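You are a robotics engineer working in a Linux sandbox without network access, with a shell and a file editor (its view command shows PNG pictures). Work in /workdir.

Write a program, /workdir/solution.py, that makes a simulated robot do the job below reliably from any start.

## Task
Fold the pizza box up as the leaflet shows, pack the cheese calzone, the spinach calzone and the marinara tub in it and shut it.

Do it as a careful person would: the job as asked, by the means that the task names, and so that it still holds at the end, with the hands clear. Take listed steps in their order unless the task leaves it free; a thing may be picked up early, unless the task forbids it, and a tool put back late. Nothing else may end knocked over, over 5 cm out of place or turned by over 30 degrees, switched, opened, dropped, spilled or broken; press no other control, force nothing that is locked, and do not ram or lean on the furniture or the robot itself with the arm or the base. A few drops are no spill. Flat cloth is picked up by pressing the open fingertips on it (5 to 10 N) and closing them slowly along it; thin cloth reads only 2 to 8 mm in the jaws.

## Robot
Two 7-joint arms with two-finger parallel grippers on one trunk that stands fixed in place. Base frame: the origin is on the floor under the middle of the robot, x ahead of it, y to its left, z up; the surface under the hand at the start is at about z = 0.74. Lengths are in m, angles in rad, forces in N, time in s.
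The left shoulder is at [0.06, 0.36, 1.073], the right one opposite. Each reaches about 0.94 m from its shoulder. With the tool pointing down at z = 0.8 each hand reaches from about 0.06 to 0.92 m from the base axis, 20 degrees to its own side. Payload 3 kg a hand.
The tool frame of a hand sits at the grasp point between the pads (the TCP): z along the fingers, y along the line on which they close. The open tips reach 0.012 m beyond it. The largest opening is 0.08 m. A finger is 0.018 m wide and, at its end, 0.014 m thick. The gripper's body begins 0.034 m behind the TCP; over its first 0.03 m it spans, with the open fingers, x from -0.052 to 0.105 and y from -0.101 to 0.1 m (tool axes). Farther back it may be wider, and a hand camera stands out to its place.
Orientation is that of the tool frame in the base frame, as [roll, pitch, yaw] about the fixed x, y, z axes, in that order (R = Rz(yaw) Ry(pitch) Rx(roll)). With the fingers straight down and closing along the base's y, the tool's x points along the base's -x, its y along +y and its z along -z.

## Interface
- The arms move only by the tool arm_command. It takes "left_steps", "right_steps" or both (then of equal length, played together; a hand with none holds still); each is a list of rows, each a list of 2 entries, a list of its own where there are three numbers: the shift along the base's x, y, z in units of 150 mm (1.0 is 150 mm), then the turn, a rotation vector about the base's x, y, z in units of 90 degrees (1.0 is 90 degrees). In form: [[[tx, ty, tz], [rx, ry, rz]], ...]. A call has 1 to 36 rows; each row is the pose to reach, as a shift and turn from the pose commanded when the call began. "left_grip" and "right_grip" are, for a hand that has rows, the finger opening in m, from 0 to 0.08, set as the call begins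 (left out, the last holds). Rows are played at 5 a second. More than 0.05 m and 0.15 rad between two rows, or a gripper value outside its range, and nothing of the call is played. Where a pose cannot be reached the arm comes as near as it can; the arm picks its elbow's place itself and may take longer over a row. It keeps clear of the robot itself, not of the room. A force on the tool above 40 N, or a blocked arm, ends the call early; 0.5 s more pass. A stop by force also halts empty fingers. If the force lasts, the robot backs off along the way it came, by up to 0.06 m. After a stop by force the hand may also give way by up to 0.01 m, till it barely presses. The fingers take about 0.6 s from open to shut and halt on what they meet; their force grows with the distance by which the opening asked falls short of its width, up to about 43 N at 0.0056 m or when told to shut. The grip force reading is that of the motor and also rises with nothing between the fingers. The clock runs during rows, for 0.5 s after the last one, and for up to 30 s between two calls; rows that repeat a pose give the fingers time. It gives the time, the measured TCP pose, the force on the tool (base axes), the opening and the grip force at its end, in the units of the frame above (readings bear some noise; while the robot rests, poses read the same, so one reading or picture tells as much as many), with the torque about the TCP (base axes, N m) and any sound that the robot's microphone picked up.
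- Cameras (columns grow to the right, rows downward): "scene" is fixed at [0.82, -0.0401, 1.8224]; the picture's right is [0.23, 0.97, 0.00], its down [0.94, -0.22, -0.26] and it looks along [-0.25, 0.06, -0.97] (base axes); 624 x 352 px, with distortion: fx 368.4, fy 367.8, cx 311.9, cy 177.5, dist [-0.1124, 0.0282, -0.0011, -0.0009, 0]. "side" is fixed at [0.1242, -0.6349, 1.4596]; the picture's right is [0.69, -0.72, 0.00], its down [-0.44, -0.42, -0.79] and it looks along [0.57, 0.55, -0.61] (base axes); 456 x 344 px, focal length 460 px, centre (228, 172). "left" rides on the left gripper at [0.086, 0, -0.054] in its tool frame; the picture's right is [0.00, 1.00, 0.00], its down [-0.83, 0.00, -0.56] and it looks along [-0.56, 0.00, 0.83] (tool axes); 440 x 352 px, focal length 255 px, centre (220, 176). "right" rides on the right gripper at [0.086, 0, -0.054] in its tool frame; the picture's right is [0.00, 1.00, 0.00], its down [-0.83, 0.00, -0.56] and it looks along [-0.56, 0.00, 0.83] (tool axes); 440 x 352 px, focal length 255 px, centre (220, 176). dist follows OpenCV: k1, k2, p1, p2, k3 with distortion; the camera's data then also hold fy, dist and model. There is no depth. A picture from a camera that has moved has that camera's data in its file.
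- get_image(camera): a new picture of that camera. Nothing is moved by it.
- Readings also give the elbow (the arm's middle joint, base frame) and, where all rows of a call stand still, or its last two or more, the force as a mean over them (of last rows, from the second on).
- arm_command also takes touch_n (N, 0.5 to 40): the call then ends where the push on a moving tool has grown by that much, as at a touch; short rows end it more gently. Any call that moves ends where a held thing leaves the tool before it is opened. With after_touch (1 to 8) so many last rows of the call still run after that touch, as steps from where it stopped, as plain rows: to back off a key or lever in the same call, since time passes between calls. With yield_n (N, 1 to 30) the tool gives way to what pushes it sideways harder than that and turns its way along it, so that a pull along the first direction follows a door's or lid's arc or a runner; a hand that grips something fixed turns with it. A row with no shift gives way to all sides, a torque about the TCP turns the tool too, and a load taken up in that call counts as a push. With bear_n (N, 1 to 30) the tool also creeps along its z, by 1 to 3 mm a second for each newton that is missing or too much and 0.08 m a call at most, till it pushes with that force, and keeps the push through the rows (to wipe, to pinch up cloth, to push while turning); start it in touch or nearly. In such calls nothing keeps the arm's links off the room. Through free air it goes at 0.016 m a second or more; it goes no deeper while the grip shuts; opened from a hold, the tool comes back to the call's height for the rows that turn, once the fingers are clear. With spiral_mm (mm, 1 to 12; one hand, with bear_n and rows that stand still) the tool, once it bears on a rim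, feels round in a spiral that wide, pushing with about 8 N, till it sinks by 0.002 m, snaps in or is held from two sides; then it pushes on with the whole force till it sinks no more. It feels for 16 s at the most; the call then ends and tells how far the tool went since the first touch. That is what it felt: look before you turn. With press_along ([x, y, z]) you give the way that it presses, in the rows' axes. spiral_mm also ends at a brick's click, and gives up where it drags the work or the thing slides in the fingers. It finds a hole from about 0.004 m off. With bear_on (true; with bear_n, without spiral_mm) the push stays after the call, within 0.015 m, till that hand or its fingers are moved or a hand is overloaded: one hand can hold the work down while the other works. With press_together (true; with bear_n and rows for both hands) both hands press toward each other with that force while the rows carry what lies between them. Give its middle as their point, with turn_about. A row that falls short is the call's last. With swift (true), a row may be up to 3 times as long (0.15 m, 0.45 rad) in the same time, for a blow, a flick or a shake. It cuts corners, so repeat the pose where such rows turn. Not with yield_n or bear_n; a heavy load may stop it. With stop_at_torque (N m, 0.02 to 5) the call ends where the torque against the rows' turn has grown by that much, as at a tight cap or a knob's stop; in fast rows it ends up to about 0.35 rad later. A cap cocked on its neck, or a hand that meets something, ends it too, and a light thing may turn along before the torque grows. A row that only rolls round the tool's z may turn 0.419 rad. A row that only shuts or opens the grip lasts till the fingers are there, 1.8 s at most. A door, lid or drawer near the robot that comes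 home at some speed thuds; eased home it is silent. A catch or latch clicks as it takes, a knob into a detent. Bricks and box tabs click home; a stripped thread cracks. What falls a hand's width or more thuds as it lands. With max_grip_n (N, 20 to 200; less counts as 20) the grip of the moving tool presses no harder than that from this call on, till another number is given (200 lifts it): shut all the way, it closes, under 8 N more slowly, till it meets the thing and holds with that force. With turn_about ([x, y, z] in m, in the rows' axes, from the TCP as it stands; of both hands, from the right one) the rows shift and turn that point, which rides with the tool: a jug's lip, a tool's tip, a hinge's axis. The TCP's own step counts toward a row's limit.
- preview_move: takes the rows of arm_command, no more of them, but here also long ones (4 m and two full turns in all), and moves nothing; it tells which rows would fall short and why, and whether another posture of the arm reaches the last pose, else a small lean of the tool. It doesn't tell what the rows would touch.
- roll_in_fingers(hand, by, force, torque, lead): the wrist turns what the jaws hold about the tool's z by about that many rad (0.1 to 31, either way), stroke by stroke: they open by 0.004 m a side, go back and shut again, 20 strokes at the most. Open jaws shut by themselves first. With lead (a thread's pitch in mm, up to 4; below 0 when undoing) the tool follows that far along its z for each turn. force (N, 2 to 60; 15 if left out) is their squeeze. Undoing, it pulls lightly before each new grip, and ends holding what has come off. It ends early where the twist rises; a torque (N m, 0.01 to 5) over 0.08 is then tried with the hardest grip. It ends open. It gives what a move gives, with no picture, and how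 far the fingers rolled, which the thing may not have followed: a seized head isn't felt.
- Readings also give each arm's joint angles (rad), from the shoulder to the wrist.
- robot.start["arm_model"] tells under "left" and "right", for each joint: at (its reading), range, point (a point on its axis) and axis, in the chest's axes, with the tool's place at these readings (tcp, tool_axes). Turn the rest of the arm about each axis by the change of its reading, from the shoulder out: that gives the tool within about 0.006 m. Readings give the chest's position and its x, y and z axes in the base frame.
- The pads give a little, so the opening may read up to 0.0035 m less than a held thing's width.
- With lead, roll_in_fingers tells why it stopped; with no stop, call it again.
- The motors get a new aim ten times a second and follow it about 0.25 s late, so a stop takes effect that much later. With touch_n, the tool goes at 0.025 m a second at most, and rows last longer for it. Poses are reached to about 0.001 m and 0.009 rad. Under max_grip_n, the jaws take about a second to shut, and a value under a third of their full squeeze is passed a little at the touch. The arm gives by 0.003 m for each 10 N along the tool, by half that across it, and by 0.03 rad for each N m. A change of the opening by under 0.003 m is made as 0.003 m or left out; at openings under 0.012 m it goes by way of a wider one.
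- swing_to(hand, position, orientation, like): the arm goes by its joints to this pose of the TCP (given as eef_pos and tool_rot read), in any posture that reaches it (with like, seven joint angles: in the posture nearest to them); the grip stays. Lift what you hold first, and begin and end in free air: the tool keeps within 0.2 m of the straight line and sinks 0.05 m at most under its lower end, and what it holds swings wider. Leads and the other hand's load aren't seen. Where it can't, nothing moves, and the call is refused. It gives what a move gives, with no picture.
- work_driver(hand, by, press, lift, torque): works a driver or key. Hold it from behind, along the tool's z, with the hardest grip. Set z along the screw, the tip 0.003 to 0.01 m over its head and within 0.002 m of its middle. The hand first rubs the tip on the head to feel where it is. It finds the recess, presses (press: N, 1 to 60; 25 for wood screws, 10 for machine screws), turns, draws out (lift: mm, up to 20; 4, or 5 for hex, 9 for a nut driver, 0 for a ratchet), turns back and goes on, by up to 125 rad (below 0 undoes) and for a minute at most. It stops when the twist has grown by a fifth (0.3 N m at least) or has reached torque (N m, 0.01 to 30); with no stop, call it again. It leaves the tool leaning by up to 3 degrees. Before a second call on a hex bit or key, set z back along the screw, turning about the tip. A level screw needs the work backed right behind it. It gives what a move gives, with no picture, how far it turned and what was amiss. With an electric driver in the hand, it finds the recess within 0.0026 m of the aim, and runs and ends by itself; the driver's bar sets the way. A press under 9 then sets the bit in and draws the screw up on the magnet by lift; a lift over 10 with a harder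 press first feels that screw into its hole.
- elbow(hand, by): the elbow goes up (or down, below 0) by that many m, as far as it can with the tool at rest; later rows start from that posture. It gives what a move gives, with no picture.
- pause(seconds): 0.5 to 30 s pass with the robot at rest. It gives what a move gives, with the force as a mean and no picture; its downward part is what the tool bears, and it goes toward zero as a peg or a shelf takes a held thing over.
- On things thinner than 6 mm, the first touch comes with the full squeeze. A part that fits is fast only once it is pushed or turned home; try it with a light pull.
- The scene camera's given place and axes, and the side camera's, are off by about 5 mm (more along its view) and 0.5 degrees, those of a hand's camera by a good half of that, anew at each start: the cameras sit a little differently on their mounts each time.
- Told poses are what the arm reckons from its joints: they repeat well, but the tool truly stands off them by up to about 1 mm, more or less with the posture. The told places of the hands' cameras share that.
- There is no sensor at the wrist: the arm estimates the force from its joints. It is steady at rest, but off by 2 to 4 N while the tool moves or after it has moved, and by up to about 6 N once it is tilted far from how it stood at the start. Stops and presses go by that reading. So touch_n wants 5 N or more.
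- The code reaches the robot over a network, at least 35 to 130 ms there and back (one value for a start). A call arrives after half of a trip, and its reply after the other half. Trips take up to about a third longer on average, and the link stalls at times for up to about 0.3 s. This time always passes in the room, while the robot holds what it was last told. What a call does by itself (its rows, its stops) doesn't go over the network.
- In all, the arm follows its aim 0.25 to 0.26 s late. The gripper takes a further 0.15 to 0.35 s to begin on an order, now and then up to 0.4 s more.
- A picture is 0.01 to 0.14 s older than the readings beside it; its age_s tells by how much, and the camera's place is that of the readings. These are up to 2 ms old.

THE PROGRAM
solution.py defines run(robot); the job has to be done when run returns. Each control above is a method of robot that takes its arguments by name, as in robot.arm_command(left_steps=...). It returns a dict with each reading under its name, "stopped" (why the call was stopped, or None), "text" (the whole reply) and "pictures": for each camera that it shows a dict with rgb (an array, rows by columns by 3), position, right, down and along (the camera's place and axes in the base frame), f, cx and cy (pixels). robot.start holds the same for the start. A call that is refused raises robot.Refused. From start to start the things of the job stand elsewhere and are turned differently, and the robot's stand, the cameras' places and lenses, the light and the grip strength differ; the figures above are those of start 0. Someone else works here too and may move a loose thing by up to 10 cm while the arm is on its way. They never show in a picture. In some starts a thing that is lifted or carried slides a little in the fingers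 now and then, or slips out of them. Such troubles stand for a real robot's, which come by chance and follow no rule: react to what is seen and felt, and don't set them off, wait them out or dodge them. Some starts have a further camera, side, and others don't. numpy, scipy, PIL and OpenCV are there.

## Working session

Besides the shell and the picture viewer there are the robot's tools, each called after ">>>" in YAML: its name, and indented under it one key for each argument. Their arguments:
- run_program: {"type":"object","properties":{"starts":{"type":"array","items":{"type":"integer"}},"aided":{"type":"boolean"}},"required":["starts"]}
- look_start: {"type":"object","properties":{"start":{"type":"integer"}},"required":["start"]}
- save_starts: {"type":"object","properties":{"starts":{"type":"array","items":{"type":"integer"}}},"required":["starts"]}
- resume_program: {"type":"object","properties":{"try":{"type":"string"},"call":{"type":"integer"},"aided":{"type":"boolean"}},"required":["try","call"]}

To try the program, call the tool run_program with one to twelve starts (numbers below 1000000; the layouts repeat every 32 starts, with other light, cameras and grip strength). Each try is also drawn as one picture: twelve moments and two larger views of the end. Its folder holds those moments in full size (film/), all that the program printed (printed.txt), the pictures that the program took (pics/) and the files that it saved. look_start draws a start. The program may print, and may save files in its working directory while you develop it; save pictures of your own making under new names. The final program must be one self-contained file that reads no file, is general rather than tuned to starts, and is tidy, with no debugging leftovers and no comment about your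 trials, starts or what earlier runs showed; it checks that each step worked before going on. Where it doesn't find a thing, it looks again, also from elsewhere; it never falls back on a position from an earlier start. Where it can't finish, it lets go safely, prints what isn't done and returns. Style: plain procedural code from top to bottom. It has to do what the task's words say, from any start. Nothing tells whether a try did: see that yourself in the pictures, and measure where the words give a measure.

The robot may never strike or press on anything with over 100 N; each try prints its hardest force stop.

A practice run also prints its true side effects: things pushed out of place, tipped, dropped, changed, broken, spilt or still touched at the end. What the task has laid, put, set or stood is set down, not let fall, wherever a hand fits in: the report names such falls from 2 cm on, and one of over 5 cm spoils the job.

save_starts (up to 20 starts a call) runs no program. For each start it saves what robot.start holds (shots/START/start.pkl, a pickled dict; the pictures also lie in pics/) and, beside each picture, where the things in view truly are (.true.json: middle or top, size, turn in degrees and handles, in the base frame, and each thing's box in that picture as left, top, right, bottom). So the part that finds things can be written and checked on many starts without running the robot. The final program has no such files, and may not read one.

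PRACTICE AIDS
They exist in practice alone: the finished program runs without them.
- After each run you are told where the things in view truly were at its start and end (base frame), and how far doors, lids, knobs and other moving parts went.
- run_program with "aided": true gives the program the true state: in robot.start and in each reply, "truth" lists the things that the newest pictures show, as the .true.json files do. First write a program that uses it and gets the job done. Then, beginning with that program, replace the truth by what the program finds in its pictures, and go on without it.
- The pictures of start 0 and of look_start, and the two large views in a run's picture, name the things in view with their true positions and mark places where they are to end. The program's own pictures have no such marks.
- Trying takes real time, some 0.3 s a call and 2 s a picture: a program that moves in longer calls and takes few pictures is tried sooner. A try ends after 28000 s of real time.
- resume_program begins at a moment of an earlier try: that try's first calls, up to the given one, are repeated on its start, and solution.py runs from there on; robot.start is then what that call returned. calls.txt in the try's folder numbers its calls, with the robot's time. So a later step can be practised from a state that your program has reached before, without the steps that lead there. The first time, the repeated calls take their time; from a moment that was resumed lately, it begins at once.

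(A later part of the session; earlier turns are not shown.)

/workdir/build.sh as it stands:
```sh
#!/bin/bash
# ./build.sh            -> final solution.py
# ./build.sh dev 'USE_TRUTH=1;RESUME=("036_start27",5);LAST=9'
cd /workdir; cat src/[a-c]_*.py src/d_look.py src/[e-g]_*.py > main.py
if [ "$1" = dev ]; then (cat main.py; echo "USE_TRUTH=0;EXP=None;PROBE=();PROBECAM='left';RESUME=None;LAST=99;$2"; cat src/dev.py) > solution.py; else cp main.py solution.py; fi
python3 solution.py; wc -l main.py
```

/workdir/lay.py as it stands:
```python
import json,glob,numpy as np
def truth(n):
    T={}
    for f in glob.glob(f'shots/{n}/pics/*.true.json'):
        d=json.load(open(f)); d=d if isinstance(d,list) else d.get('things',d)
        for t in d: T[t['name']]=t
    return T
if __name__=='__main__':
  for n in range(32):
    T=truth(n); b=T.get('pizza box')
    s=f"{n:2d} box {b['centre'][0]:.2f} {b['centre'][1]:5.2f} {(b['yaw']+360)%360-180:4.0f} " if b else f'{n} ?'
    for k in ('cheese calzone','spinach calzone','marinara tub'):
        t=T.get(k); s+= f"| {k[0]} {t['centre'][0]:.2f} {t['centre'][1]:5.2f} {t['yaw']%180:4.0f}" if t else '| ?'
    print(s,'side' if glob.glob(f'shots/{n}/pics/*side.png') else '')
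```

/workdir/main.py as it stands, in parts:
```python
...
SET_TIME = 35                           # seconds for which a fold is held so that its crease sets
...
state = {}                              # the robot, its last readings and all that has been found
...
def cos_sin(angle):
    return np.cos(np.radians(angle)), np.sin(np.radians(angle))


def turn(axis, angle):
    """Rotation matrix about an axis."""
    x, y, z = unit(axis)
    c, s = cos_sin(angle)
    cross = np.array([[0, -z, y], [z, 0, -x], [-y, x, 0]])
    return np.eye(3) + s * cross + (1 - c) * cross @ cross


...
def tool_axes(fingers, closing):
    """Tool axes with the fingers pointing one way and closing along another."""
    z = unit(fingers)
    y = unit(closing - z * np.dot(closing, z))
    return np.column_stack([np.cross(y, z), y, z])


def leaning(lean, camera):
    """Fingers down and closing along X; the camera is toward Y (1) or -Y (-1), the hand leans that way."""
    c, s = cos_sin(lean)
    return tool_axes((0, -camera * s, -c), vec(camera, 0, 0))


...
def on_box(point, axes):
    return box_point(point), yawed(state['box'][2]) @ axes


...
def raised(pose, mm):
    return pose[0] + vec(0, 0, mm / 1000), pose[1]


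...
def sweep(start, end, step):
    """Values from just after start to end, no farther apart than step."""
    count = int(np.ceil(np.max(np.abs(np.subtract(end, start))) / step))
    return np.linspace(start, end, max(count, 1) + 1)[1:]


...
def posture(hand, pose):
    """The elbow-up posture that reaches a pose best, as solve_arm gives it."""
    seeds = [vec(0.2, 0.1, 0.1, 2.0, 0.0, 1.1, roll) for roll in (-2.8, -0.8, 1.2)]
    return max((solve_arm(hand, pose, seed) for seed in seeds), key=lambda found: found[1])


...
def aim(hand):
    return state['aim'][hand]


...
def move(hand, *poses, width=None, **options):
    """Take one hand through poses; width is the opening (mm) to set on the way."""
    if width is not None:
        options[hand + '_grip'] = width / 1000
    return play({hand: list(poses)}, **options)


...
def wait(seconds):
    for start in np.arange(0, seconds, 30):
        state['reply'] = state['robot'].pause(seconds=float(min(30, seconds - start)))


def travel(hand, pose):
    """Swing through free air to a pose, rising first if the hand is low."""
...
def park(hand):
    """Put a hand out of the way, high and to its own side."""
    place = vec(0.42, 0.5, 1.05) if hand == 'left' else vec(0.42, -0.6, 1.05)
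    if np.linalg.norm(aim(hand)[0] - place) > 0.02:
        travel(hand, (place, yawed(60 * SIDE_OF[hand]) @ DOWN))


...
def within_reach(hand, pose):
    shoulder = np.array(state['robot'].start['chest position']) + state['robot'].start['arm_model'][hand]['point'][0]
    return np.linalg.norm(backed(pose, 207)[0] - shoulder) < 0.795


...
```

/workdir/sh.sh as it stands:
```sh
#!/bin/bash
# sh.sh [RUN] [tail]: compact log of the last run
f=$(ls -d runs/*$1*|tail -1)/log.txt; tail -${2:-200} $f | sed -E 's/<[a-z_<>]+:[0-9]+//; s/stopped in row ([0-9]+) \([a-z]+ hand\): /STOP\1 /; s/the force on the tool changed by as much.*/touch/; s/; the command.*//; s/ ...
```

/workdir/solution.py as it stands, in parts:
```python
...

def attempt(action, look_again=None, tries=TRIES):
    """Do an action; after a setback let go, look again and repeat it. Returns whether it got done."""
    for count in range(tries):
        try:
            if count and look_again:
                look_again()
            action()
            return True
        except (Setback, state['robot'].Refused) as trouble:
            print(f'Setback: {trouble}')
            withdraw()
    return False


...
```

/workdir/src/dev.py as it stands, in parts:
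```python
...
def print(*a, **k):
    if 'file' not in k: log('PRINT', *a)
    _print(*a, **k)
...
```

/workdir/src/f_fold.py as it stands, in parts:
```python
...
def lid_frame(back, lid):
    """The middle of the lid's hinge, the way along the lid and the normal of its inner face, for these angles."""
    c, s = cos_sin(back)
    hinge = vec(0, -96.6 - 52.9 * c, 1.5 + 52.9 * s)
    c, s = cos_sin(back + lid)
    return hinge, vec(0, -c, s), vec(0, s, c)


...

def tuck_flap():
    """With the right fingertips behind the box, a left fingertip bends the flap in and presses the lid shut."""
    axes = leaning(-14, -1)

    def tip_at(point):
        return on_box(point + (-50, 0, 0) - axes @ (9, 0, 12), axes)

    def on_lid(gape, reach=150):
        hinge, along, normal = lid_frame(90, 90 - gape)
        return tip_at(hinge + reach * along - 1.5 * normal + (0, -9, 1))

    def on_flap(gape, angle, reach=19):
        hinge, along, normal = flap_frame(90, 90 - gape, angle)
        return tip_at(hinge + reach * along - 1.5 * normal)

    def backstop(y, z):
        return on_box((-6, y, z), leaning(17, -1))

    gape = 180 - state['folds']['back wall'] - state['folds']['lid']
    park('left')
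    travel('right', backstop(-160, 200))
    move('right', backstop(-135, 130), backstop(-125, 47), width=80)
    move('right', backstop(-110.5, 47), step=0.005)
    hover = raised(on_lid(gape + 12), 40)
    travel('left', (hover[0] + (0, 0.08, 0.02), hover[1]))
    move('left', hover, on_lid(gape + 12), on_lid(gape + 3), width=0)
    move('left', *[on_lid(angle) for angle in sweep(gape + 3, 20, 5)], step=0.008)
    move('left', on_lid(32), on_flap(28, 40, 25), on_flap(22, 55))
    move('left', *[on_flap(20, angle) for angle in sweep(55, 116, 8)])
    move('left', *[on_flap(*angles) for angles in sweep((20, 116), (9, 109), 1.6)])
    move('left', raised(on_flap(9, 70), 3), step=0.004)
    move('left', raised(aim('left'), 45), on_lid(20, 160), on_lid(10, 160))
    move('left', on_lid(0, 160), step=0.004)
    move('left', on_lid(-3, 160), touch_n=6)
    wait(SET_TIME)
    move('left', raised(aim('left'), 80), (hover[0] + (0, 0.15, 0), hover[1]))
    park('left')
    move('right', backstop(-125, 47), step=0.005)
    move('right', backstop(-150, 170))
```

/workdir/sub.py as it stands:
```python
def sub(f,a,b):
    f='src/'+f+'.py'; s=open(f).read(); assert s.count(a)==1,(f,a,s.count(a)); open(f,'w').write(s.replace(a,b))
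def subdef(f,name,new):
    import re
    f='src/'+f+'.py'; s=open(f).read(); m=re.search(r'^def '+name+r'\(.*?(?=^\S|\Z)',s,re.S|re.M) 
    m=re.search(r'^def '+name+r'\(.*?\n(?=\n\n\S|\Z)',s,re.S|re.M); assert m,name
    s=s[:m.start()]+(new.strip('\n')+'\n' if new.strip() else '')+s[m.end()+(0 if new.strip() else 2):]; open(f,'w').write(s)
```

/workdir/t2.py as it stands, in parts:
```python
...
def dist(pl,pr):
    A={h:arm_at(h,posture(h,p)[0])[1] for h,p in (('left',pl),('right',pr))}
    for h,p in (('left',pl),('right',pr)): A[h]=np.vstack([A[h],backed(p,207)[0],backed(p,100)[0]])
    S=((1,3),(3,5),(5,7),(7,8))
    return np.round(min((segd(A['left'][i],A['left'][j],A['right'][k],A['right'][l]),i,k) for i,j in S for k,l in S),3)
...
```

```bash
cd /workdir && ./sh.sh 055 | grep -v -E 'withdraw:|travel:' | head -70; ls runs/055_start27 runs/055_start27/film; ls runs/035*
```

```text
==== STEP 15 call 749 t=1592.8 cpu=0: tuck the flap in and shut the lid 
[752] tuck_flap:1442 R(-6.1 -125.3 46.9) F(0.2 -2.6 -0.7) op79.6/0.1
 -> {back wall: 89.8, lid: 57.8, rW: 87.2, r side: 89.1, lW: 87.2, l side: 89.1, inner wall: 89.5, wall top: 89.7, front wall: 89.5, lid flap: 60.5} (-2.5 -1.5 0.2)
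[754] tuck_flap:1443 R(-5.7 -110.4 46.9) F(1.3 -3.6 -0.9) op79.6/0
 -> {} (-2.5 -1.5 0.2)
[757] tuck_flap:1446 L(-49.7 26.5 155.4) F(2.5 2.9 0.7) op0/25
 -> {} (-2.5 -1.5 0.2)
[759] tuck_flap:1447 L(-48.7 45.7 117.3) F(-1.4 2.1 3.3) op0/24.8
 -> {lid: 71.5} (-2.5 0.5 -0.8)
[761] tuck_flap:1448 L(-48.6 101.5 123.6) F(0.6 0.9 3) op0/24.9
 -> {} (-2.5 0.5 -0.8)
[763] tuck_flap:1449 L(-48.9 86.3 106.7) F(-0.1 3.4 3.5) op0/24.9
 -> {back wall: 84.6, lid flap: 103.7, lid: 68} (-2.5 0.5 0.2)
[765] tuck_flap:1450 L(-49.1 93.9 73.5) F(0.6 2.9 2.5) op0/25.1
 -> {lid flap: 81.7} (-2.5 1.5 0.2)
[767] tuck_flap:1451 L(-48.7 106.1 78.9) F(1.8 2 1.4) op0/24.8
 -> {lid flap: 65.7} (-2.5 1.5 0.2)
[769] tuck_flap:1452 L(-49 63.2 95.5) F(-0 3.4 3.5) op0/24.4
 -> {back wall: 82, lid flap: 111.9, lid: 58.9} (-2.5 2.5 0.2)
[771] tuck_flap:1453 L(-49.5 66.7 68.3) F(0.3 6.7 3.2) op0/24.4
 -> {back wall: 82.9, lid flap: 114, lid: 61.9} (-2.5 1.5 0.2)
[773] tuck_flap:1454 L(-49.7 66.5 58.7) F(0.7 6.2 4.4) op0/25.1
 -> {lid flap: 119.5, lid: 64.6} (-2.5 1.5 0.2)
[777] tuck_flap:1456 L(-199.4 9.3 211.8) F(-0.6 1.6 0.9) op0/25
 -> {back wall: 71.2, lid: 46.8, rW: 67.8, lW: 65.8, lid flap: 71.4} (-2.5 11.5 0.2)
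[780] tuck_flap:1458 R(-6.1 -124.3 47.7) F(0.9 0 -0.7) op79.6/0
 -> {back wall: 63.1} (-2.5 11.5 0.2)
[782] tuck_flap:1459 R(-5.9 -149.3 170.3) F(0.1 -0.5 -1) op79.6/0.1
 -> {lid: 40.6, back wall: 48.4, rBE: 86.3, lBE: 86.3} (-2.5 11.5 0.2)
[787] view:329 L(2.7 -14.8 417.4) F(0.6 1.2 -0.1) op79.8/0.2
FIT [1, 2] share 0.71 at (624.6 -47 -87.2) err (2.4 -4.9 -0.2) {lid: (85, 37.7), lid flap: (66, 71), back wall: (91, 45.6)} TRUE {rW: 67.6, lW: 65.7}
PRINT Setback: the lid flap has not stayed folded
FIT [3, 4] share 0.73 at (624.5 -46.9 -87.3) err (2.3 -4.8 -0.3) {lid: (85, 37.7), lid flap: (67, 71), back wall: (93, 45.6)} TRUE {rW: 67.6, lW: 65.7}
[804] tuck_flap:1442 R(-8.3 -122.8 59.7) F(4.9 -2.6 26.2) op79/0
 -> {lBE: 79.8, l side: 91.5, back wall: 3.5, rBE: 69, lid: 26.6} (-62.6 3.9 -28.7)
[806] tuck_flap:1443 R(-7.7 -110.5 58.8) F(5.5 -9.9 27) op79/0
 -> {lBE: 106.1, back wall: 5.5} (-64.4 7 -28.7)
[809] tuck_flap:1446 L(-50.1 55.4 79.6) F(1 2.6 2) op0/25.1 R(-8.1 -109.2 58.7) F(3.1 -7.7 25.7) op79.4/0
 -> {lBE: 107.1} (-65.4 8 -28.7)
[811] tuck_flap:1447 L(-50.3 46.7 117.3) F(1.6 1.2 1.9) op0/25 R(-8.2 -109 58.7) F(2.6 -6.7 25) op79.4/0.1
 -> {} (-65.4 8 -28.7)
[813] tuck_flap:1448 L(-49.5 101.8 122.5) F(-0.6 2.8 0) op0/24.8 R(-8.9 -109.1 58.6) F(2.1 -6.5 25) op79.6/0
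 -> {} (-65.3 9 -28.7)
[815] tuck_flap:1449 L(-49.4 86.9 106.9) F(-0.7 1.1 0.8) op0/25.3 R(-9 -108.9 58.6) F(1.7 -5.9 24.7) op79.6/0
 -> {} (-65.3 9 -28.7)
[817] tuck_flap:1450 L(-50.2 94.8 72.4) F(0.3 2.1 1.5) op0/24.8 R(-9.1 -108.8 58.6) F(1.5 -5.6 24.7) op79.6/0
 -> {} (-65.3 9 -28.7)
[819] tuck_flap:1451 L(-49.8 106.3 78.4) F(0.5 1.2 0.7) op0/24.9 R(-9.1 -108.7 58.6) F(1.3 -5.6 24.6) op79.6/0
 -> {} (-65.3 9 -28.7)
[821] tuck_flap:1452 L(-49.5 63.7 93.6) F(-0.1 1.4 0) op0/24.7 R(-9.3 -108.8 58.6) F(1.1 -5.3 24.3) op79.8/0
 -> {} (-66.3 9.1 -28.7)
[823] tuck_flap:1453 L(-49.3 66 66) F(-0.6 1.7 2.2) op0/25.2 R(-9.3 -108.7 58.6) F(1 -5.5 24.7) op79.8/0.2
 -> {} (-66.3 9.1 -28.7)
[825] tuck_flap:1454 L(-49.8 66.3 57.4) F(-0.2 2.7 2.8) op0/25 R(-9.3 -108.7 58.6) F(0.9 -5.4 24.8) op79.8/0.4
 -> {} (-66.3 9.1 -28.7)
[829] tuck_flap:1456 L(-200.2 58.4 143) F(-0.9 1.8 2) op0/24.7 R(-9.1 -108.4 58.7) F(0.5 -3.8 24) op79.8/0
 -> {} (-65.3 10 -28.7)
[833] tuck_flap:1458 R(-6.2 -124.8 47.4) F(-0.9 0 -1.6) op79.6/0.1
 -> {lBE: 82.7} (-65.3 10 -28.7)
[835] tuck_flap:1459 R(-5.8 -150.2 169.6) F(0.1 -2.4 -2.1) op79.6/0
 -> {} (-65.3 10 -28.7)
[840] view:329 L(-22.9 -66.9 414.2) F(-0.1 1.8 1.9) op80/0
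FIT [5, 6] share 0.33 at (578.8 11 -115.7) err (-52.6 -7.8 0.3) {lid: (83, 26.4), lid flap: (88, 71), back wall: (95, 5.8)} TRUE {rW: 67.5, lW: 65.5, rBE: 68.8, lBE: 82.7}
FIT [7, 8] share 0.67 at (635.7 13.5 -115.9) err (4.3 -5.3 0.1) {lid: (82, 26.4), lid flap: (69, 71), back wall: (92, 5.8)} TRUE {rW: 67.5, lW: 65.5, rBE: 68.8, lBE: 82.7}
PRINT Setback: the lid flap has not stayed folded
FIT [9, 10] share 0.28 at (616.7 88.3 -115.1) err (-14.7 69.5 0.9) {lid: (82, 26.4), lid flap: (68, 71), back wall: (93, 5.8)} TRUE {rW: 67.5, lW: 65.5, rBE: 68.8, lBE: 82.7}
FIT [11, 12] share 0.39 at (445.3 88.7 -106.4) err (-186.1 69.9 9.6) {lid: (88, 26.4), lid flap: (70, 71), back wall: (75, 5.8)} TRUE {rW: 67.5, lW: 65.5, rBE: 68.8, lBE: 82.7}
PRINT Setback: the box is not to be seen
PRINT Not done: tuck the flap in and shut the lid
runs/055_start27:
calls.txt
film
film.png
log.txt
looks
pics
printed.txt
solution.py
step15.pkl

runs/055_start27/film:
00_1589s.png
01_1607s.png
02_1612s.png
03_1618s.png
04_1622s.png
05_1665s.png
06_1708s.png
07_1716s.png
08_1722s.png
09_1728s.png
10_1766s.png
11_1831s.png
calls.txt
film
film.png
full.txt
log.txt
pics
printed.txt
solution.py
```

```bash
cd /workdir && ls runs/055_start27/pics | head -30; cat runs/035*/log.txt | cut -c1-220 | tail -50; cat mont.py
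```

```text
819_scene.json
819_scene.png
821_scene.json
821_scene.png
824_scene.json
824_scene.png
826_scene.json
826_scene.png
828_scene.json
828_scene.png
830_scene.json
830_scene.png
832_scene.json
832_scene.png
834_scene.json
834_scene.png
836_scene.json
836_scene.png
838_scene.json
838_scene.png
840_scene.json
840_scene.png
844_scene.json
844_scene.png
847_scene.json
847_scene.png
849_scene.json
849_scene.png
855_left.json
855_left.png
[1]  L(-205.0 -12.8 152.9) F(1.0 2.1 1.8) op0.0/25.4 R(205.2 -14.8 152.4) F(1.7 -0.7 -2.1) op0.0/25.2  
[2] swing right (120.3 -149.7 200.1) want [ 0.2  -0.22  0.36  2.69  0.13  0.67  0.45] got [ 0.17 -0.23  0.4   2.69  0.14  0.67  0.45] 
[3] swing left (-99.6 110.4 230.0) want [-0.08  0.7   0.68  1.44 -0.32  1.33 -2.52] got [-0.07  0.7   0.67  1.44 -0.31  1.33 -2.52] 
[4]  l(-100.3 109.4 230.2) F(0.4 2.1 1.6) op0.0/25.0 R(30.0 -120.0 47.1) F(0.1 -2.3 -1.1) op0.0/24.8  
[5]  l(-100.3 109.6 230.0) F(0.1 2.6 1.6) op0.0/24.8 R(29.9 -108.3 46.9) F(-1.0 -2.3 -1.1) op0.0/25.0  
[6]  L(-30.6 23.5 156.5) F(0.0 1.8 1.4) op0.0/24.9 r(30.0 -108.1 46.9) F(-0.0 -1.1 -1.2) op0.0/24.9  
[7] look {'back wall': 90.4, 'lid flap': 60.5, 'lid': 55.5, 'Rlid wing': 86.6, 'Llid wing': 86.5, 'wall top': 78.9, 'inner wall': 100.2} [([0.555, -0.031, 0.741], 90.0, 0)]
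[8]  L(-30.0 45.5 118.1) F(0.1 3.3 0.8) op0.0/24.4 r(29.9 -108.3 46.9) F(-0.1 -1.3 -1.1) op0.0/24.7  
[9] look {'back wall': 90.4, 'lid flap': 60.5, 'lid': 71.3, 'wall top': 78.9, 'Rlid wing': 87.2, 'inner wall': 100.2, 'front wall': 89.6, 'Llid wing': 87.2} [([0.556, -0.032, 0.741], 90.0, 0)]
[10]  L(-30.6 100.2 124.6) F(-0.4 2.7 2.3) op0.0/25.1 r(29.9 -108.3 47.0) F(-0.0 -0.4 -0.9) op0.0/24.8  
[11] look {'back wall': 90.4, 'lid flap': 60.5, 'wall top': 78.9, 'inner wall': 100.2, 'front wall': 89.6, 'lid': 71.3, 'Llid wing': 87.2, 'Rlid wing': 87.2} [([0.556, -0.032, 0.741], 90.0, 0)]
[12]  L(-30.8 88.0 108.9) F(0.6 7.5 1.9) op0.0/25.3 r(29.9 -109.5 46.8) F(1.1 -4.2 -0.5) op0.0/24.6  
[13] look {'lid flap': 94.3, 'back wall': 89.8, 'wall top': 78.9, 'inner wall': 100.2, 'front wall': 89.6, 'lid': 72.1, 'Rlid wing': 87.2, 'Llid wing': 87.2} [([0.552, -0.025, 0.741], 94.0, 0)]
[14] look {'lid flap': 94.3, 'back wall': 89.8, 'wall top': 78.9, 'inner wall': 100.2, 'front wall': 89.6, 'lid': 72.1, 'Rlid wing': 87.2, 'Llid wing': 87.2} [([0.552, -0.025, 0.741], 94.0, 0)]
[15]  L(-30.1 93.7 74.5) F(-0.9 2.9 4.3) op0.0/25.1 r(29.7 -109.2 47.0) F(1.0 -3.2 -0.1) op0.0/24.9  
[16] look {'lid flap': 96.5, 'wall top': 78.9, 'back wall': 90.4, 'inner wall': 100.2, 'front wall': 89.6, 'lid': 78.1, 'Rlid wing': 87.5, 'Llid wing': 87.4} [([0.552, -0.025, 0.741], 94.0, 0)]
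[17] look {'lid flap': 96.5, 'wall top': 78.9, 'back wall': 90.4, 'inner wall': 100.2, 'front wall': 89.6, 'lid': 78.1, 'Rlid wing': 87.5, 'Llid wing': 87.4} [([0.552, -0.025, 0.741], 94.0, 0)]
[18]  L(-30.3 105.4 76.7) F(0.5 1.7 1.1) op0.0/24.9 r(29.6 -108.1 47.1) F(0.4 -0.5 -0.4) op0.0/25.0  
[19]  L(-30.0 105.6 121.2) F(-0.6 2.7 1.9) op0.0/24.7 r(29.6 -108.0 46.9) F(0.5 -0.3 -0.6) op0.0/25.0  
[20] look {'back wall': 90.4, 'lid flap': 96.3, 'wall top': 78.9, 'inner wall': 100.2, 'front wall': 89.6, 'lid': 78.1, 'Llid wing': 87.5, 'Rlid wing': 87.5} [([0.553, -0.025, 0.741], 94.0, 0)]
[21]  L(-30.6 62.2 94.3) F(0.8 1.5 1.8) op0.0/25.3 r(29.4 -108.4 47.1) F(0.8 -0.2 -0.3) op0.0/25.1  
[22]  L(-30.3 64.6 67.8) F(0.1 0.1 5.5) op0.0/25.0 r(29.6 -108.2 47.1) F(0.6 -0.2 -0.3) op0.0/25.1  
[23] look {'wall top': 78.9, 'back wall': 90.4, 'lid flap': 90.1, 'inner wall': 100.2, 'front wall': 89.6, 'lid': 90.2, 'Rlid wing': 87.9, 'Llid wing': 87.9} [([0.553, -0.025, 0.741], 94.0, 0)]
[24]  L(-30.8 64.5 63.5) F(-0.8 1.6 4.6) op0.0/24.5 r(29.6 -108.2 47.1) F(0.6 -0.3 -0.3) op0.0/24.8 stopped in row 1 (left hand): touch  
[25] look {'wall top': 79.0, 'back wall': 90.4, 'inner wall': 100.1, 'lid flap': 88.6, 'front wall': 89.6, 'lid': 91.6, 'Rlid wing': 88.0, 'Llid wing': 88.0} [([0.553, -0.025, 0.741], 94.0, 0)]
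[26]  L(-30.5 65.5 142.9) F(1.3 0.6 1.4) op0.0/25.2 r(29.6 -108.0 46.9) F(0.8 -0.5 -0.3) op0.0/25.1  
[27] look {'back wall': 89.9, 'wall top': 79.0, 'lid': 92.1, 'inner wall': 100.1, 'front wall': 89.6, 'lid flap': 88.1, 'Llid wing': 88.0, 'Rlid wing': 88.0} [([0.553, -0.025, 0.741], 94.0, 0)]
[28]  l(-30.3 65.4 143.0) F(0.9 0.3 1.3) op0.0/25.7 R(29.4 -125.1 46.9) F(0.3 1.3 -1.4) op0.0/24.5  
[29]  l(-30.2 65.4 143.1) F(0.2 0.9 0.4) op0.0/24.8 R(30.0 -124.8 166.5) F(0.6 -0.8 -2.5) op0.0/24.8  
[30] look {'wall top': 79.0, 'inner wall': 100.1, 'lid': 92.1, 'front wall': 89.6, 'lid flap': 88.1, 'back wall': 89.9, 'Rlid wing': 88.0, 'Llid wing': 88.0} [([0.553, -0.025, 0.741], 94.0, 0)]
[31] look {'wall top': 79.0, 'inner wall': 100.1, 'lid': 92.1, 'front wall': 89.6, 'lid flap': 88.1, 'back wall': 89.9, 'Rlid wing': 88.0, 'Llid wing': 88.0} [([0.553, -0.025, 0.741], 94.0, 0)]
[32] look {'wall top': 79.0, 'inner wall': 100.1, 'lid': 92.1, 'front wall': 89.6, 'lid flap': 88.1, 'back wall': 89.9, 'Rlid wing': 88.0, 'Llid wing': 88.0} [([0.553, -0.025, 0.741], 94.0, 0)]
import sys, cv2, numpy as np
def mont(files, out, cols=2, scale=1.0, labels=True):
    ims=[cv2.imread(f) if isinstance(f,str) else f for f in files]
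    ims=[cv2.resize(i,None,fx=scale,fy=scale,interpolation=cv2.INTER_CUBIC) if scale!=1 else i for i in ims]
    h=max(i.shape[0] for i in ims); w=max(i.shape[1] for i in ims)
    rows=(len(ims)+cols-1)//cols
    M=np.zeros((rows*h,cols*w,3),np.uint8)
    for k,i in enumerate(ims):
        r,c=divmod(k,cols)
        M[r*h:r*h+i.shape[0],c*w:c*w+i.shape[1]]=i
        if labels and isinstance(files[k],str):
            cv2.putText(M,'/'.join(files[k].split('/')[-3:]).replace('/pics',''),(c*w+3,r*h+12),0,0.4,(0,255,255),1)
    cv2.imwrite(out,M)
if __name__=='__main__':
    mont(sys.argv[4:],sys.argv[1],int(sys.argv[2]),float(sys.argv[3]))
```

```bash
cd /workdir && cat t2.py; cat dry3.py; cat dry.py | head -80
```

```text
exec(open('dry.py').read().split("if __name__")[0])
r=setup(27,.45); state['box']=(0.612,-0.04,-90)
def segd(a,b,c,d):
    t=np.linspace(0,1,22)[:,None]; P=a+t*(b-a); Q=c+t*(d-c); return np.linalg.norm(P[:,None]-Q[None],axis=2).min()
def dist(pl,pr):
    A={h:arm_at(h,posture(h,p)[0])[1] for h,p in (('left',pl),('right',pr))}
    for h,p in (('left',pl),('right',pr)): A[h]=np.vstack([A[h],backed(p,207)[0],backed(p,100)[0]])
    S=((1,3),(3,5),(5,7),(7,8))
    return np.round(min((segd(A['left'][i],A['left'][j],A['right'][k],A['right'][l]),i,k) for i,j in S for k,l in S),3)
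L=leaning(-14,-1)
print('blocked',dist(on_box((-58,10,212),L),on_box((1.5,-137,150),leaning(0,-1))))
print('refused',dist(on_box((0,10,232),L),on_box((0,-150,200),leaning(0,-1))))
for xl,xr,sl,sr,br in ((-58,-58,0,0,0),(-45,0,0,0,0),(-45,0,0,10,10),(-45,0,10,10,10),(-45,0,0,0,15),(-45,0,15,0,15)):
    Ll=turn((0,-1,0),sl)@L; R=turn((0,1,0),sr)@leaning(br,-1)
    print((xl,xr,sl,sr,br),[dist(on_box((xl,y,z),Ll),on_box((xr,-107,47),R))[0] for y,z in ((10,212),(30,150),(45,120),(100,145),(90,75),(60,66))])
exec(open('dry.py').read().split("if __name__")[0])
def segd(a,b,c,d):
    t=np.linspace(0,1,12)[:,None]; P=a+t*(b-a); Q=c+t*(d-c); return np.linalg.norm(P[:,None]-Q[None],axis=2).min()
_chk=Fake.chk
def chk(s,h,room):
    _chk(s,h,room)
    w=[f.function+':'+str(f.lineno) for f in inspect.stack(0)[2:9] if f.function not in('play','move','grip','<listcomp>','travel','view','approach','call')][0]
    A={k:arm_at(k,s.q[k])[1] for k in HANDS}
    d=min(segd(A['left'][i],A['left'][j],A['right'][k],A['right'][l]) for i,j in((3,5),(5,6)) for k,l in((3,5),(5,6),(1,3)))
    if d<0.22: s.warn[w,'links']=min(s.warn.get((w,'links'),9),round(float(d),3))
Fake.chk=chk
import sys
for n,e in ((27,.45),(21,.5)):
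    r=setup(n,e); calibrate_cameras()
    for i,(what,step) in list(enumerate(job()))[2:]:
        if i in (10,11,12,13) or i>int(sys.argv[1]): continue
        state['clicks']=5
        try: ok=step()
        except Exception as x: ok=repr(x)
        if r.warn or ok is not True: print(n,i,what,ok,r.warn); r.warn={}
        if i==7: state['folds'].update({'front wall':90,'left side':89,'right side':89,'wall top':86,'inner wall':93})
import sys,pickle,time
exec(open('main.py').read())
from lay import truth
np.set_printoptions(precision=2,suppress=True,linewidth=160)
import inspect
class Fake:
    class Refused(Exception): pass
    def __init__(s,n):
        s.start=pickle.load(open(f'shots/{n}/start.pkl','rb')); s.q={h:np.array(s.start[h+'_joint angles']) for h in HANDS}; s.w={h:.08 for h in HANDS}; s.calls=0; s.warn={}
    def rep(s,stop=None):
        s.calls+=1; r=dict(stopped=stop,text='')
        for h in HANDS:
            p,R=s.p[h]; r[h+'_eef_pos']=p; r[h+'_tool_rot']=Rotation.from_matrix(R).as_euler('xyz'); r[h+'_opening']=s.w[h]; r[h+'_finger_force']=6
        return r
    def chk(s,h,room):
        w=[f.function+':'+str(f.lineno) for f in inspect.stack(0)[2:9] if f.function not in('play','move','grip','<listcomp>','travel','view','approach')][0]
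        if room<0.15: s.warn[w,h]=min(s.warn.get((w,h),9),round(room,3))
        d=np.linalg.norm(backed(s.p['left'],207)[0]-backed(s.p['right'],207)[0])
        if d<0.19: s.warn[w,'wrists']=min(s.warn.get((w,'wrists'),9),round(d,3))
    def arm_command(s,**k):
        base=dict(s.p)
        for h in HANDS:
            if h+'_grip' in k: assert 0<=k[h+'_grip']<=0.08; s.w[h]=k[h+'_grip']
        for i in range(len(k.get('left_steps') or k['right_steps'])):
            for h in HANDS:
                if h+'_steps' in k:
                    t,r=k[h+'_steps'][i]; new=(base[h][0]+np.array(t)*.15,Rotation.from_rotvec(np.array(r)*np.pi/2).as_matrix()@base[h][1])
                    assert np.linalg.norm(new[0]-s.p[h][0])<0.05 and np.linalg.norm(rotation_between(new[1],s.p[h][1]))<0.15
                    s.p[h]=new; s.q[h],room=solve_arm(h,new,s.q[h]); s.chk(h,room)
        return s.rep('touch' if k.get('touch_n')==6 else None)
    def swing_to(s,hand,position,orientation,like):
        s.p[hand]=np.array(position),Rotation.from_euler('xyz',orientation).as_matrix(); s.q[hand],room=solve_arm(hand,s.p[hand],np.array(like)); s.chk(hand,room); return s.rep()
    def pause(s,seconds): return s.rep()
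EDGE={n:0.5 for n in (3,5,10,11,12,14,15,19,20,21,22)}
def setup(n,edge=None):
    r=Fake(n); state.update(robot=r,reply=r.start,clicks=0,load=None,mount={h:np.zeros(6) for h in HANDS},folds={p[0]:0 for p in PANELS[1:]})
    state['aim']={h:measured(h) for h in HANDS}; r.p=dict(state['aim']); T=truth(n); b=T['pizza box']
    state.update(box=(b['centre'][0],b['centre'][1],wrap(b['yaw']+180)),edge=edge or EDGE.get(n,.45),end=0.35,leaflet=np.zeros(PLAN.shape[:2]))
    state['food']=[dict(kind=k.split()[1],at=np.array(T[k]['centre'][:2]),yaw=(T[k]['yaw']+180)*('cal' in k)) for k in ('cheese calzone','spinach calzone','marinara tub')]
    return r
def snap(h): return None
def find_food(p): return [dict(i) for i in state['food']]
def gather_food(p): return len(p)>1
def fit_box(p,m,a,b): x,y,w=state['box']; return dict(x=x*1000,y=y*1000,yaw=w,**state['folds']),1
def fit_outline(p,g,s): return g,1
def still_pinched(*a): pass
if __name__=='__main__':
  for n,e in ((27,.45),(21,.5)):
    r=setup(n,e); t=time.time()
    for v in FOOD_VIEWS: table_view(*v)
    calibrate_cameras()
    for what,step in job()[1:]:
        ok=step()
        if r.warn or not ok: print(n,what,ok,r.warn); r.warn={}
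    print(n,r.calls,time.time()-t)
```

```bash
cd /workdir && cat > p.py <<'EOF'
from sub import *
subdef('f_fold','tuck_flap','''
def tuck_flap():
    """With the right fingers behind the box, one left finger leads the lid down while the other bends the flap in."""
    def astride(gape, reach, tilt=27, width=55):
        hinge, along, normal = lid_frame(90, 90 - gape)
        c, s = cos_sin(tilt)
        axes = tool_axes(c * normal - s * along, -c * along - s * normal)
        return on_box(hinge + reach * along - 1.5 * normal + (-45, 0, 0) - axes @ (0, width / 2, 12), axes)

    def backstop(y, z):
        return on_box((-4, y, z), leaning(17, -1))

    gape = 180 - state['folds']['back wall'] - state['folds']['lid']
    park('left')
    travel('right', backstop(-160, 200))
    move('right', backstop(-135, 130), backstop(-125, 58), width=80)
    move('right', backstop(-107, 58), step=0.005)
    hover = raised(astride(gape + 15, 160), 30)
    travel('left', (hover[0] + (0, 0.08, 0.02), hover[1]))
    move('left', hover, astride(gape + 15, 160), width=55)
    move('left', *[astride(angle, 160) for angle in sweep(gape + 15, 20, 5)], step=0.008)
    move('left', astride(20, 127), step=0.004)
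    move('left', *[astride(angle, 127) for angle in sweep(20, 10.5, 1.5)])
    move('left', *[astride(10.5, 127, tilt, 70) for tilt in sweep(27, -10, 5)], width=70)
    move('left', *[astride(angle, 127, -10, 70) for angle in sweep(10.5, 1, 2)])
    move('left', astride(-4, 127, -10, 70), touch_n=6)
    wait(SET_TIME)
    move('left', raised(aim('left'), 80), (hover[0] + (0, 0.15, 0), aim('left')[1]))
    park('left')
    move('right', backstop(-125, 58), step=0.005)
    move('right', backstop(-150, 170))
''')
EOF
PYTHONPATH=. python3 p.py; ./build.sh >/dev/null; cat > t3.py <<'EOF'
exec(open('t2.py').read().split("L=leaning")[0])
def astride(gape, reach, tilt=27, width=55, x=-45):
    hinge, along, normal = lid_frame(90, 90 - gape)
    c, s = cos_sin(tilt)
    axes = tool_axes(c * normal - s * along, -c * along - s * normal)
    return on_box(hinge + reach * along - 1.5 * normal + (x, 0, 0) - axes @ (0, width / 2, 12), axes)
for box in ((0.612,-0.04,-90),(0.58,0,-90),(0.62,0.0,-90)):
  state['box']=box
  P=[raised(astride(47,160),30),astride(47,160),astride(20,160),astride(20,127),astride(10.5,127),astride(10.5,127,-10,70),astride(-2,127,-10,70)]
  print(box,'cam',P[0][1][:,0])
  for br in (17,0):
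    print(br,[dist(p,on_box((-4,-107,58),leaning(br,-1)))[0] for p in P])
  print([round(posture('left',p)[1],2) for p in P],[within_reach('left',p) for p in P])
EOF
python3 t3.py
```

```text
(0.612, -0.04, -90) cam [ 0. -1.  0.]
17 [np.float64(0.148), np.float64(0.122), np.float64(0.166), np.float64(0.148), np.float64(0.156), np.float64(0.07), np.float64(0.093)]
0 [np.float64(0.125), np.float64(0.105), np.float64(0.135), np.float64(0.115), np.float64(0.125), np.float64(0.045), np.float64(0.063)]
[np.float64(0.41), np.float64(0.44), np.float64(0.33), np.float64(0.36), np.float64(0.32), np.float64(0.47), np.float64(0.42)] [np.True_, np.True_, np.True_, np.True_, np.True_, np.True_, np.True_]
(0.58, 0, -90) cam [ 0. -1.  0.]
17 [np.float64(0.146), np.float64(0.119), np.float64(0.166), np.float64(0.149), np.float64(0.154), np.float64(0.064), np.float64(0.087)]
0 [np.float64(0.125), np.float64(0.102), np.float64(0.132), np.float64(0.113), np.float64(0.12), np.float64(0.036), np.float64(0.054)]
[np.float64(0.48), np.float64(0.51), np.float64(0.42), np.float64(0.43), np.float64(0.42), np.float64(0.58), np.float64(0.52)] [np.True_, np.True_, np.True_, np.True_, np.True_, np.True_, np.True_]
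(0.62, 0.0, -90) cam [ 0. -1.  0.]
17 [np.float64(0.147), np.float64(0.119), np.float64(0.16), np.float64(0.144), np.float64(0.148), np.float64(0.064), np.float64(0.086)]
0 [np.float64(0.125), np.float64(0.102), np.float64(0.13), np.float64(0.111), np.float64(0.118), np.float64(0.038), np.float64(0.056)]
[np.float64(0.47), np.float64(0.5), np.float64(0.4), np.float64(0.42), np.float64(0.38), np.float64(0.56), np.float64(0.49)] [np.True_, np.True_, np.True_, np.True_, np.True_, np.True_, np.True_]
```

```bash
cd /workdir && cat > t3.py <<'EOF'
exec(open('t2.py').read().split("L=leaning")[0])
def astride(gape, reach, lift=0, tilt=27, width=55):
    hinge, along, normal = lid_frame(90, 90 - gape)
    c, s = cos_sin(tilt)
    axes = tool_axes(c * normal - s * along, CAM*(c * along + s * normal))
    axes = turn(c * along + s * normal, -SL) @ axes
    return on_box(hinge + reach * along - (1.5+lift) * normal + (-45, 0, 0) - axes @ (0, -CAM*width / 2, 12), axes)
for box in ((0.612,-0.04,-90),(0.58,0,-90)):
 for CAM in (1,-1):
  for SL in (0,15,25):
   state['box']=box
   P=[astride(32,160,45),astride(32,160),astride(20,160),astride(20,127),astride(10.5,127),astride(10.5,120,40),astride(-2,120,25)]
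   print(box,'cam',P[0][1][:,0],'z',P[0][1][:,2],[float(round(posture('left',p)[1],2)) for p in P],all(within_reach('left',p) for p in P))
   for br in (17,28):
    print('  ',br,[float(dist(p,on_box((-4,-107,58),leaning(br,-1)))[0]) for p in P], round(posture('right',on_box((-4,-107,58),leaning(br,-1)))[1],2))
EOF
python3 t3.py
```

```text
(0.612, -0.04, -90) cam [-0.  1.  0.] z [ 0.09  0.   -1.  ] [1.19, 1.07, 0.86, 0.94, 0.77, 0.88, 0.5] True
   17 [0.201, 0.19, 0.204, 0.187, 0.194, 0.207, 0.197] 0.69
   28 [0.234, 0.223, 0.234, 0.218, 0.223, 0.237, 0.22] 0.6
(0.612, -0.04, -90) cam [ 0.02  0.97 -0.26] z [ 0.08 -0.26 -0.96] [1.23, 1.11, 0.93, 0.99, 0.85, 0.95, 0.68] True
   17 [0.204, 0.196, 0.221, 0.201, 0.216, 0.224, 0.23] 0.69
   28 [0.234, 0.228, 0.25, 0.23, 0.244, 0.245, 0.254] 0.6
(0.612, -0.04, -90) cam [ 0.04  0.91 -0.42] z [ 0.08 -0.42 -0.9 ] [1.17, 1.12, 0.95, 1.01, 0.88, 0.98, 0.74] True
   17 [0.207, 0.201, 0.231, 0.21, 0.228, 0.23, 0.245] 0.69
   28 [0.235, 0.232, 0.258, 0.238, 0.254, 0.247, 0.267] 0.6
(0.612, -0.04, -90) cam [ 0. -1.  0.] z [ 0.09  0.   -1.  ] [0.35, 0.37, 0.33, 0.36, 0.32, 0.33, 0.19] True
   17 [0.176, 0.155, 0.166, 0.148, 0.156, 0.172, 0.18] 0.69
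   28 [0.204, 0.182, 0.192, 0.176, 0.182, 0.198, 0.203] 0.6
(0.612, -0.04, -90) cam [-0.02 -0.97  0.26] z [ 0.08 -0.26 -0.96] [0.51, 0.56, 0.48, 0.51, 0.44, 0.44, 0.33] True
   17 [0.191, 0.177, 0.193, 0.176, 0.185, 0.198, 0.202] 0.69
   28 [0.221, 0.206, 0.219, 0.203, 0.21, 0.224, 0.224] 0.6
(0.612, -0.04, -90) cam [-0.04 -0.91  0.42] z [ 0.08 -0.42 -0.9 ] [0.65, 0.7, 0.59, 0.63, 0.53, 0.53, 0.4] True
   17 [0.201, 0.192, 0.211, 0.194, 0.205, 0.215, 0.22] 0.69
   28 [0.231, 0.221, 0.237, 0.22, 0.23, 0.241, 0.242] 0.6
(0.58, 0, -90) cam [-0.  1.  0.] z [ 0.09  0.   -1.  ] [1.14, 1.2, 1.02, 1.08, 0.93, 1.04, 0.78] True
   17 [0.206, 0.19, 0.207, 0.187, 0.198, 0.21, 0.207] 0.72
   28 [0.237, 0.223, 0.239, 0.22, 0.229, 0.24, 0.236] 0.65
(0.58, 0, -90) cam [ 0.02  0.97 -0.26] z [ 0.08 -0.26 -0.96] [1.03, 1.12, 1.07, 1.12, 0.99, 1.09, 0.85] True
   17 [0.201, 0.193, 0.22, 0.198, 0.215, 0.223, 0.232] 0.72
   28 [0.231, 0.225, 0.251, 0.229, 0.245, 0.245, 0.259] 0.65
(0.58, 0, -90) cam [ 0.04  0.91 -0.42] z [ 0.08 -0.42 -0.9 ] [1.0, 1.09, 1.08, 1.13, 1.0, 1.11, 0.89] True
   17 [0.204, 0.197, 0.228, 0.206, 0.226, 0.23, 0.244] 0.72
   28 [0.233, 0.229, 0.258, 0.236, 0.254, 0.247, 0.267] 0.65
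(0.58, 0, -90) cam [ 0. -1.  0.] z [ 0.09  0.   -1.  ] [0.37, 0.44, 0.42, 0.43, 0.42, 0.41, 0.37] True
   17 [0.178, 0.155, 0.166, 0.149, 0.154, 0.173, 0.164] 0.72
   28 [0.208, 0.185, 0.194, 0.178, 0.181, 0.201, 0.189] 0.65
(0.58, 0, -90) cam [-0.02 -0.97  0.26] z [ 0.08 -0.26 -0.96] [0.53, 0.62, 0.56, 0.58, 0.54, 0.51, 0.46] True
   17 [0.191, 0.177, 0.194, 0.176, 0.184, 0.2, 0.194] 0.72
   28 [0.222, 0.208, 0.222, 0.205, 0.211, 0.228, 0.219] 0.65
(0.58, 0, -90) cam [-0.04 -0.91  0.42] z [ 0.08 -0.42 -0.9 ] [0.7, 0.78, 0.68, 0.71, 0.63, 0.6, 0.52] True
   17 [0.2, 0.192, 0.211, 0.193, 0.203, 0.216, 0.214] 0.72
   28 [0.23, 0.222, 0.239, 0.222, 0.23, 0.243, 0.239] 0.65
```

```bash
cd /workdir && cat > p.py <<'EOF'
from sub import *
subdef('f_fold','tuck_flap','''
def tuck_flap():
    """With the right fingers behind the box, one left finger leads the lid down while the other bends the flap in."""
    def astride(gape, reach, above=0):
        hinge, along, normal = lid_frame(90, 90 - gape)
        c, s = cos_sin(27)
        axes = tool_axes(c * normal - s * along, c * along + s * normal)
        return on_box(hinge + reach * along - (1.5 + above) * normal + (-45, 0, 0) - axes @ (0, -27.5, 12), axes)

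    def backstop(y, z):
        return on_box((-4, y, z), leaning(22, -1))

    gape = 180 - state['folds']['back wall'] - state['folds']['lid']
    park('left')
    travel('right', backstop(-160, 200))
    move('right', backstop(-135, 130), backstop(-125, 57), width=80)
    move('right', backstop(-108, 57), step=0.005)
    hover = astride(gape, 160, 55)
    travel('left', (hover[0] + (0, 0.08, 0.02), hover[1]))
    move('left', hover, astride(gape, 160, 15), width=55)
    move('left', *[astride(angle, 160) for angle in np.r_[gape, sweep(gape, 20, 5)]], step=0.008)
    move('left', astride(20, 127), step=0.004)
    move('left', *[astride(angle, 127) for angle in sweep(20, 10.5, 1.5)])
    move('left', astride(10.5, 141, 4), step=0.004)
    move('left', astride(10.5, 143, 45), astride(10.5, 104, 45))
    move('left', *[astride(angle, 104, 31) for angle in sweep(13, 1, 2)])
    move('left', astride(-4, 104, 31), touch_n=6)
    wait(SET_TIME)
    move('left', raised(aim('left'), 80), (hover[0] + (0, 0.15, 0), hover[1]))
    park('left')
    move('right', backstop(-125, 57), step=0.005)
    move('right', backstop(-150, 170))
''')
EOF
PYTHONPATH=. python3 p.py; ./build.sh dev 'RESUME=["053_start27",15];LAST=15;PROBECAM="scene";PROBE=("tuck_flap",);TRIES=1' ; grep -n "def attempt" solution.py; sed -i 's/def attempt(action, look_again=None, tries=TRIES)/def attempt(action, look_again=None, tries=1)/' solution.py
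```

```text
1555 main.py
1472:def attempt(action, look_again=None, tries=TRIES):
```

>>> resume_program:
  try: "053_start27"
  call: 748
  aided: true

```text
start 27: the program ran to its end; ended at 1686 s after 45 calls; force stops 0; side effects: none; picture: runs/056_start27/film.png
truly, at the start (base frame, m): pizza box middle [0.569, -0.17, 0.741], turned -179.0 degrees; cheese calzone middle [0.502, 0.194, 0.753], turned 73.0 degrees; pizza box inside top [0.569, -0.172, 0.743], turned -179.0 degrees; spinach calzone middle [0.688, 0.154, 0.753], turned 103.0 degrees; marinara tub middle [0.771, 0.033, 0.754], turned 139.0 degrees; pizza box right side middle [0.451, -0.172, 0.741], turned to -0.0 degrees (shut 90.0, open 0.0); pizza box right back ear middle [0.452, -0.294, 0.741], turned to 0.0 degrees (shut 90.0, open 0.0); pizza box back wall middle [0.571, -0.293, 0.741], turned to -0.0 degrees (shut 90.0, open 0.0); pizza box right front ear middle [0.45, -0.049, 0.741], turned to -0.0 degrees (shut 90.0, open 0.0); pizza box front wall middle [0.568, -0.047, 0.741], turned to -0.0 degrees (shut 90.0, open 0.0); pizza box left side middle [0.687, -0.169, 0.741], turned to 0.0 degrees (shut 90.0, open 0.0); pizza box left back ear middle [0.689, -0.291, 0.741], turned to 0.0 degrees (shut 90.0, open 0.0); pizza box lid middle [0.572, -0.411, 0.741], turned to 0.0 degrees (shut 90.0, open 0.0); pizza box right lid wing middle [0.464, -0.416, 0.741], turned to 0.0 degrees (shut 90.0, open 0.0); pizza box wall top middle [0.567, -0.017, 0.741], turned to -0.0 degrees (shut 90.0, open 0.0); pizza box inner wall middle [0.567, 0.012, 0.741], turned to -0.0 degrees (shut 90.0, open 0.0)
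truly, at the end (base frame, m): pizza box middle [0.617, -0.037, 0.741], turned 90.0 degrees; cheese calzone middle [0.515, 0.286, 0.753], turned 71.0 degrees; marinara tub middle [0.668, -0.042, 0.757], turned 140.0 degrees
truly, parts that move: pizza box right side turns from 90 (shut) to 0 (open) degrees: -0 at the start, -0 to 89.5 on the way, 89.5 at the end; pizza box right back ear turns from 90 (shut) to 0 (open) degrees: 0 at the start, 0 to 0 on the way, 0 at the end; pizza box back wall turns from 90 (shut) to 0 (open) degrees: -0 at the start, -0 to 90.5 on the way, 89.8 at the end; pizza box right front ear turns from 90 (shut) to 0 (open) degrees: -0 at the start, -0 to -0 on the way, -0 at the end; pizza box front wall turns from 90 (shut) to 0 (open) degrees: -0 at the start, -0 to 89.5 on the way, 89.5 at the end; pizza box left side turns from 90 (shut) to 0 (open) degrees: 0 at the start, 0 to 89.5 on the way, 89.5 at the end; pizza box left back ear turns from 90 (shut) to 0 (open) degrees: 0 at the start, 0 to 0 on the way, 0 at the end; pizza box lid turns from 90 (shut) to 0 (open) degrees: 0 at the start, 0 to 92.3 on the way, 92.3 at the end
Setback: the lid flap has not stayed folded
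Not done: tuck the flap in and shut the lid
```

```bash
cd /workdir && ./sh.sh | grep -v -E 'withdraw:|travel:'
```

```text
==== STEP 15 call 749 t=1592.8 cpu=0: tuck the flap in and shut the lid 
[752] tuck_flap:1435 R(-4 -125.4 56.3) F(0.6 -2.4 -0.7) op79.6/0
 -> {back wall: 89.8, lid: 57.8, rW: 87.2, lW: 87.2, r side: 89.1, l side: 89.1, inner wall: 89.5, wall top: 89.7, lid flap: 60.5, front wall: 89.5} (-2.5 -1.5 0.2)
[754] tuck_flap:1436 R(-3.3 -108.5 56.6) F(1 -4.3 -0.9) op79.6/0
 -> {} (-2.5 1.5 0.2)
[757] tuck_flap:1439 L(-44.3 54.2 171.8) F(-0 2 2.8) op55/0
 -> {} (-2.5 2.5 0.2)
[759] tuck_flap:1440 L(-44.1 82.5 118.8) F(-1.5 2.3 3.1) op55/0.1
 -> {lid: 69.1} (-2.5 3.5 0.2)
[761] tuck_flap:1441 L(-44.2 52.2 108.7) F(0.2 5.8 4) op55.6/1.9
 -> {lid flap: 111.2, lid: 70.5} (-2.5 1.5 0.2)
[763] tuck_flap:1442 L(-44.4 59 83.5) F(-0.6 5.7 4.6) op55.4/1.4 R(-3.7 -108.7 57) F(1 -5.6 -2) op79.6/0
 -> {lid: 79} (-3.5 0.5 0.2)
[765] tuck_flap:1443 L(-43.8 70.7 88.8) F(1.4 1.8 2.6) op55/0
 -> {lid flap: 95.4} (-3.5 1.5 0.2)
[767] tuck_flap:1444 L(-44.4 26.4 122.8) F(0.8 1.7 -0.3) op55/0
 -> {} (-3.5 2.5 0.2)
[769] tuck_flap:1445 L(-44 37.1 87.9) F(-0.2 4 3.4) op55/0.1
 -> {lid: 89.1, lid flap: 91} (-3.5 2.5 0.2)
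[771] tuck_flap:1446 L(-43.9 39.1 81.1) F(0.1 2.5 4.4) op54.8/0 STOP1 touch
 -> {lid: 91.8, lid flap: 88.4} (-2.5 3.5 0.2)
[775] tuck_flap:1448 L(-195.6 30.6 203.9) F(-0.9 0.7 1.1) op55/0
 -> {} (-3.5 3.5 0.2)
[778] tuck_flap:1450 R(-4.2 -124.8 56.9) F(0.7 -1.6 -1) op79.6/0.2
 -> {} (-3.5 3.5 0.2)
[780] tuck_flap:1451 R(-3.7 -149.9 169.9) F(0.7 -1.1 -1.9) op79.6/0.1
 -> {} (-3.5 3.5 0.2)
[785] view:329 L(2.3 -14.3 417.1) F(0.6 1.5 0.1) op80/0.1
FIT [1, 2] share 0.93 at (617.1 -40 -90.4) err (1.9 -3 -0.4) {lid: (93, 92.3), lid flap: (52, 87.9), back wall: (88, 89.8)} TRUE {}
PRINT Setback: the lid flap has not stayed folded
PRINT Not done: tuck the flap in and shut the lid
```

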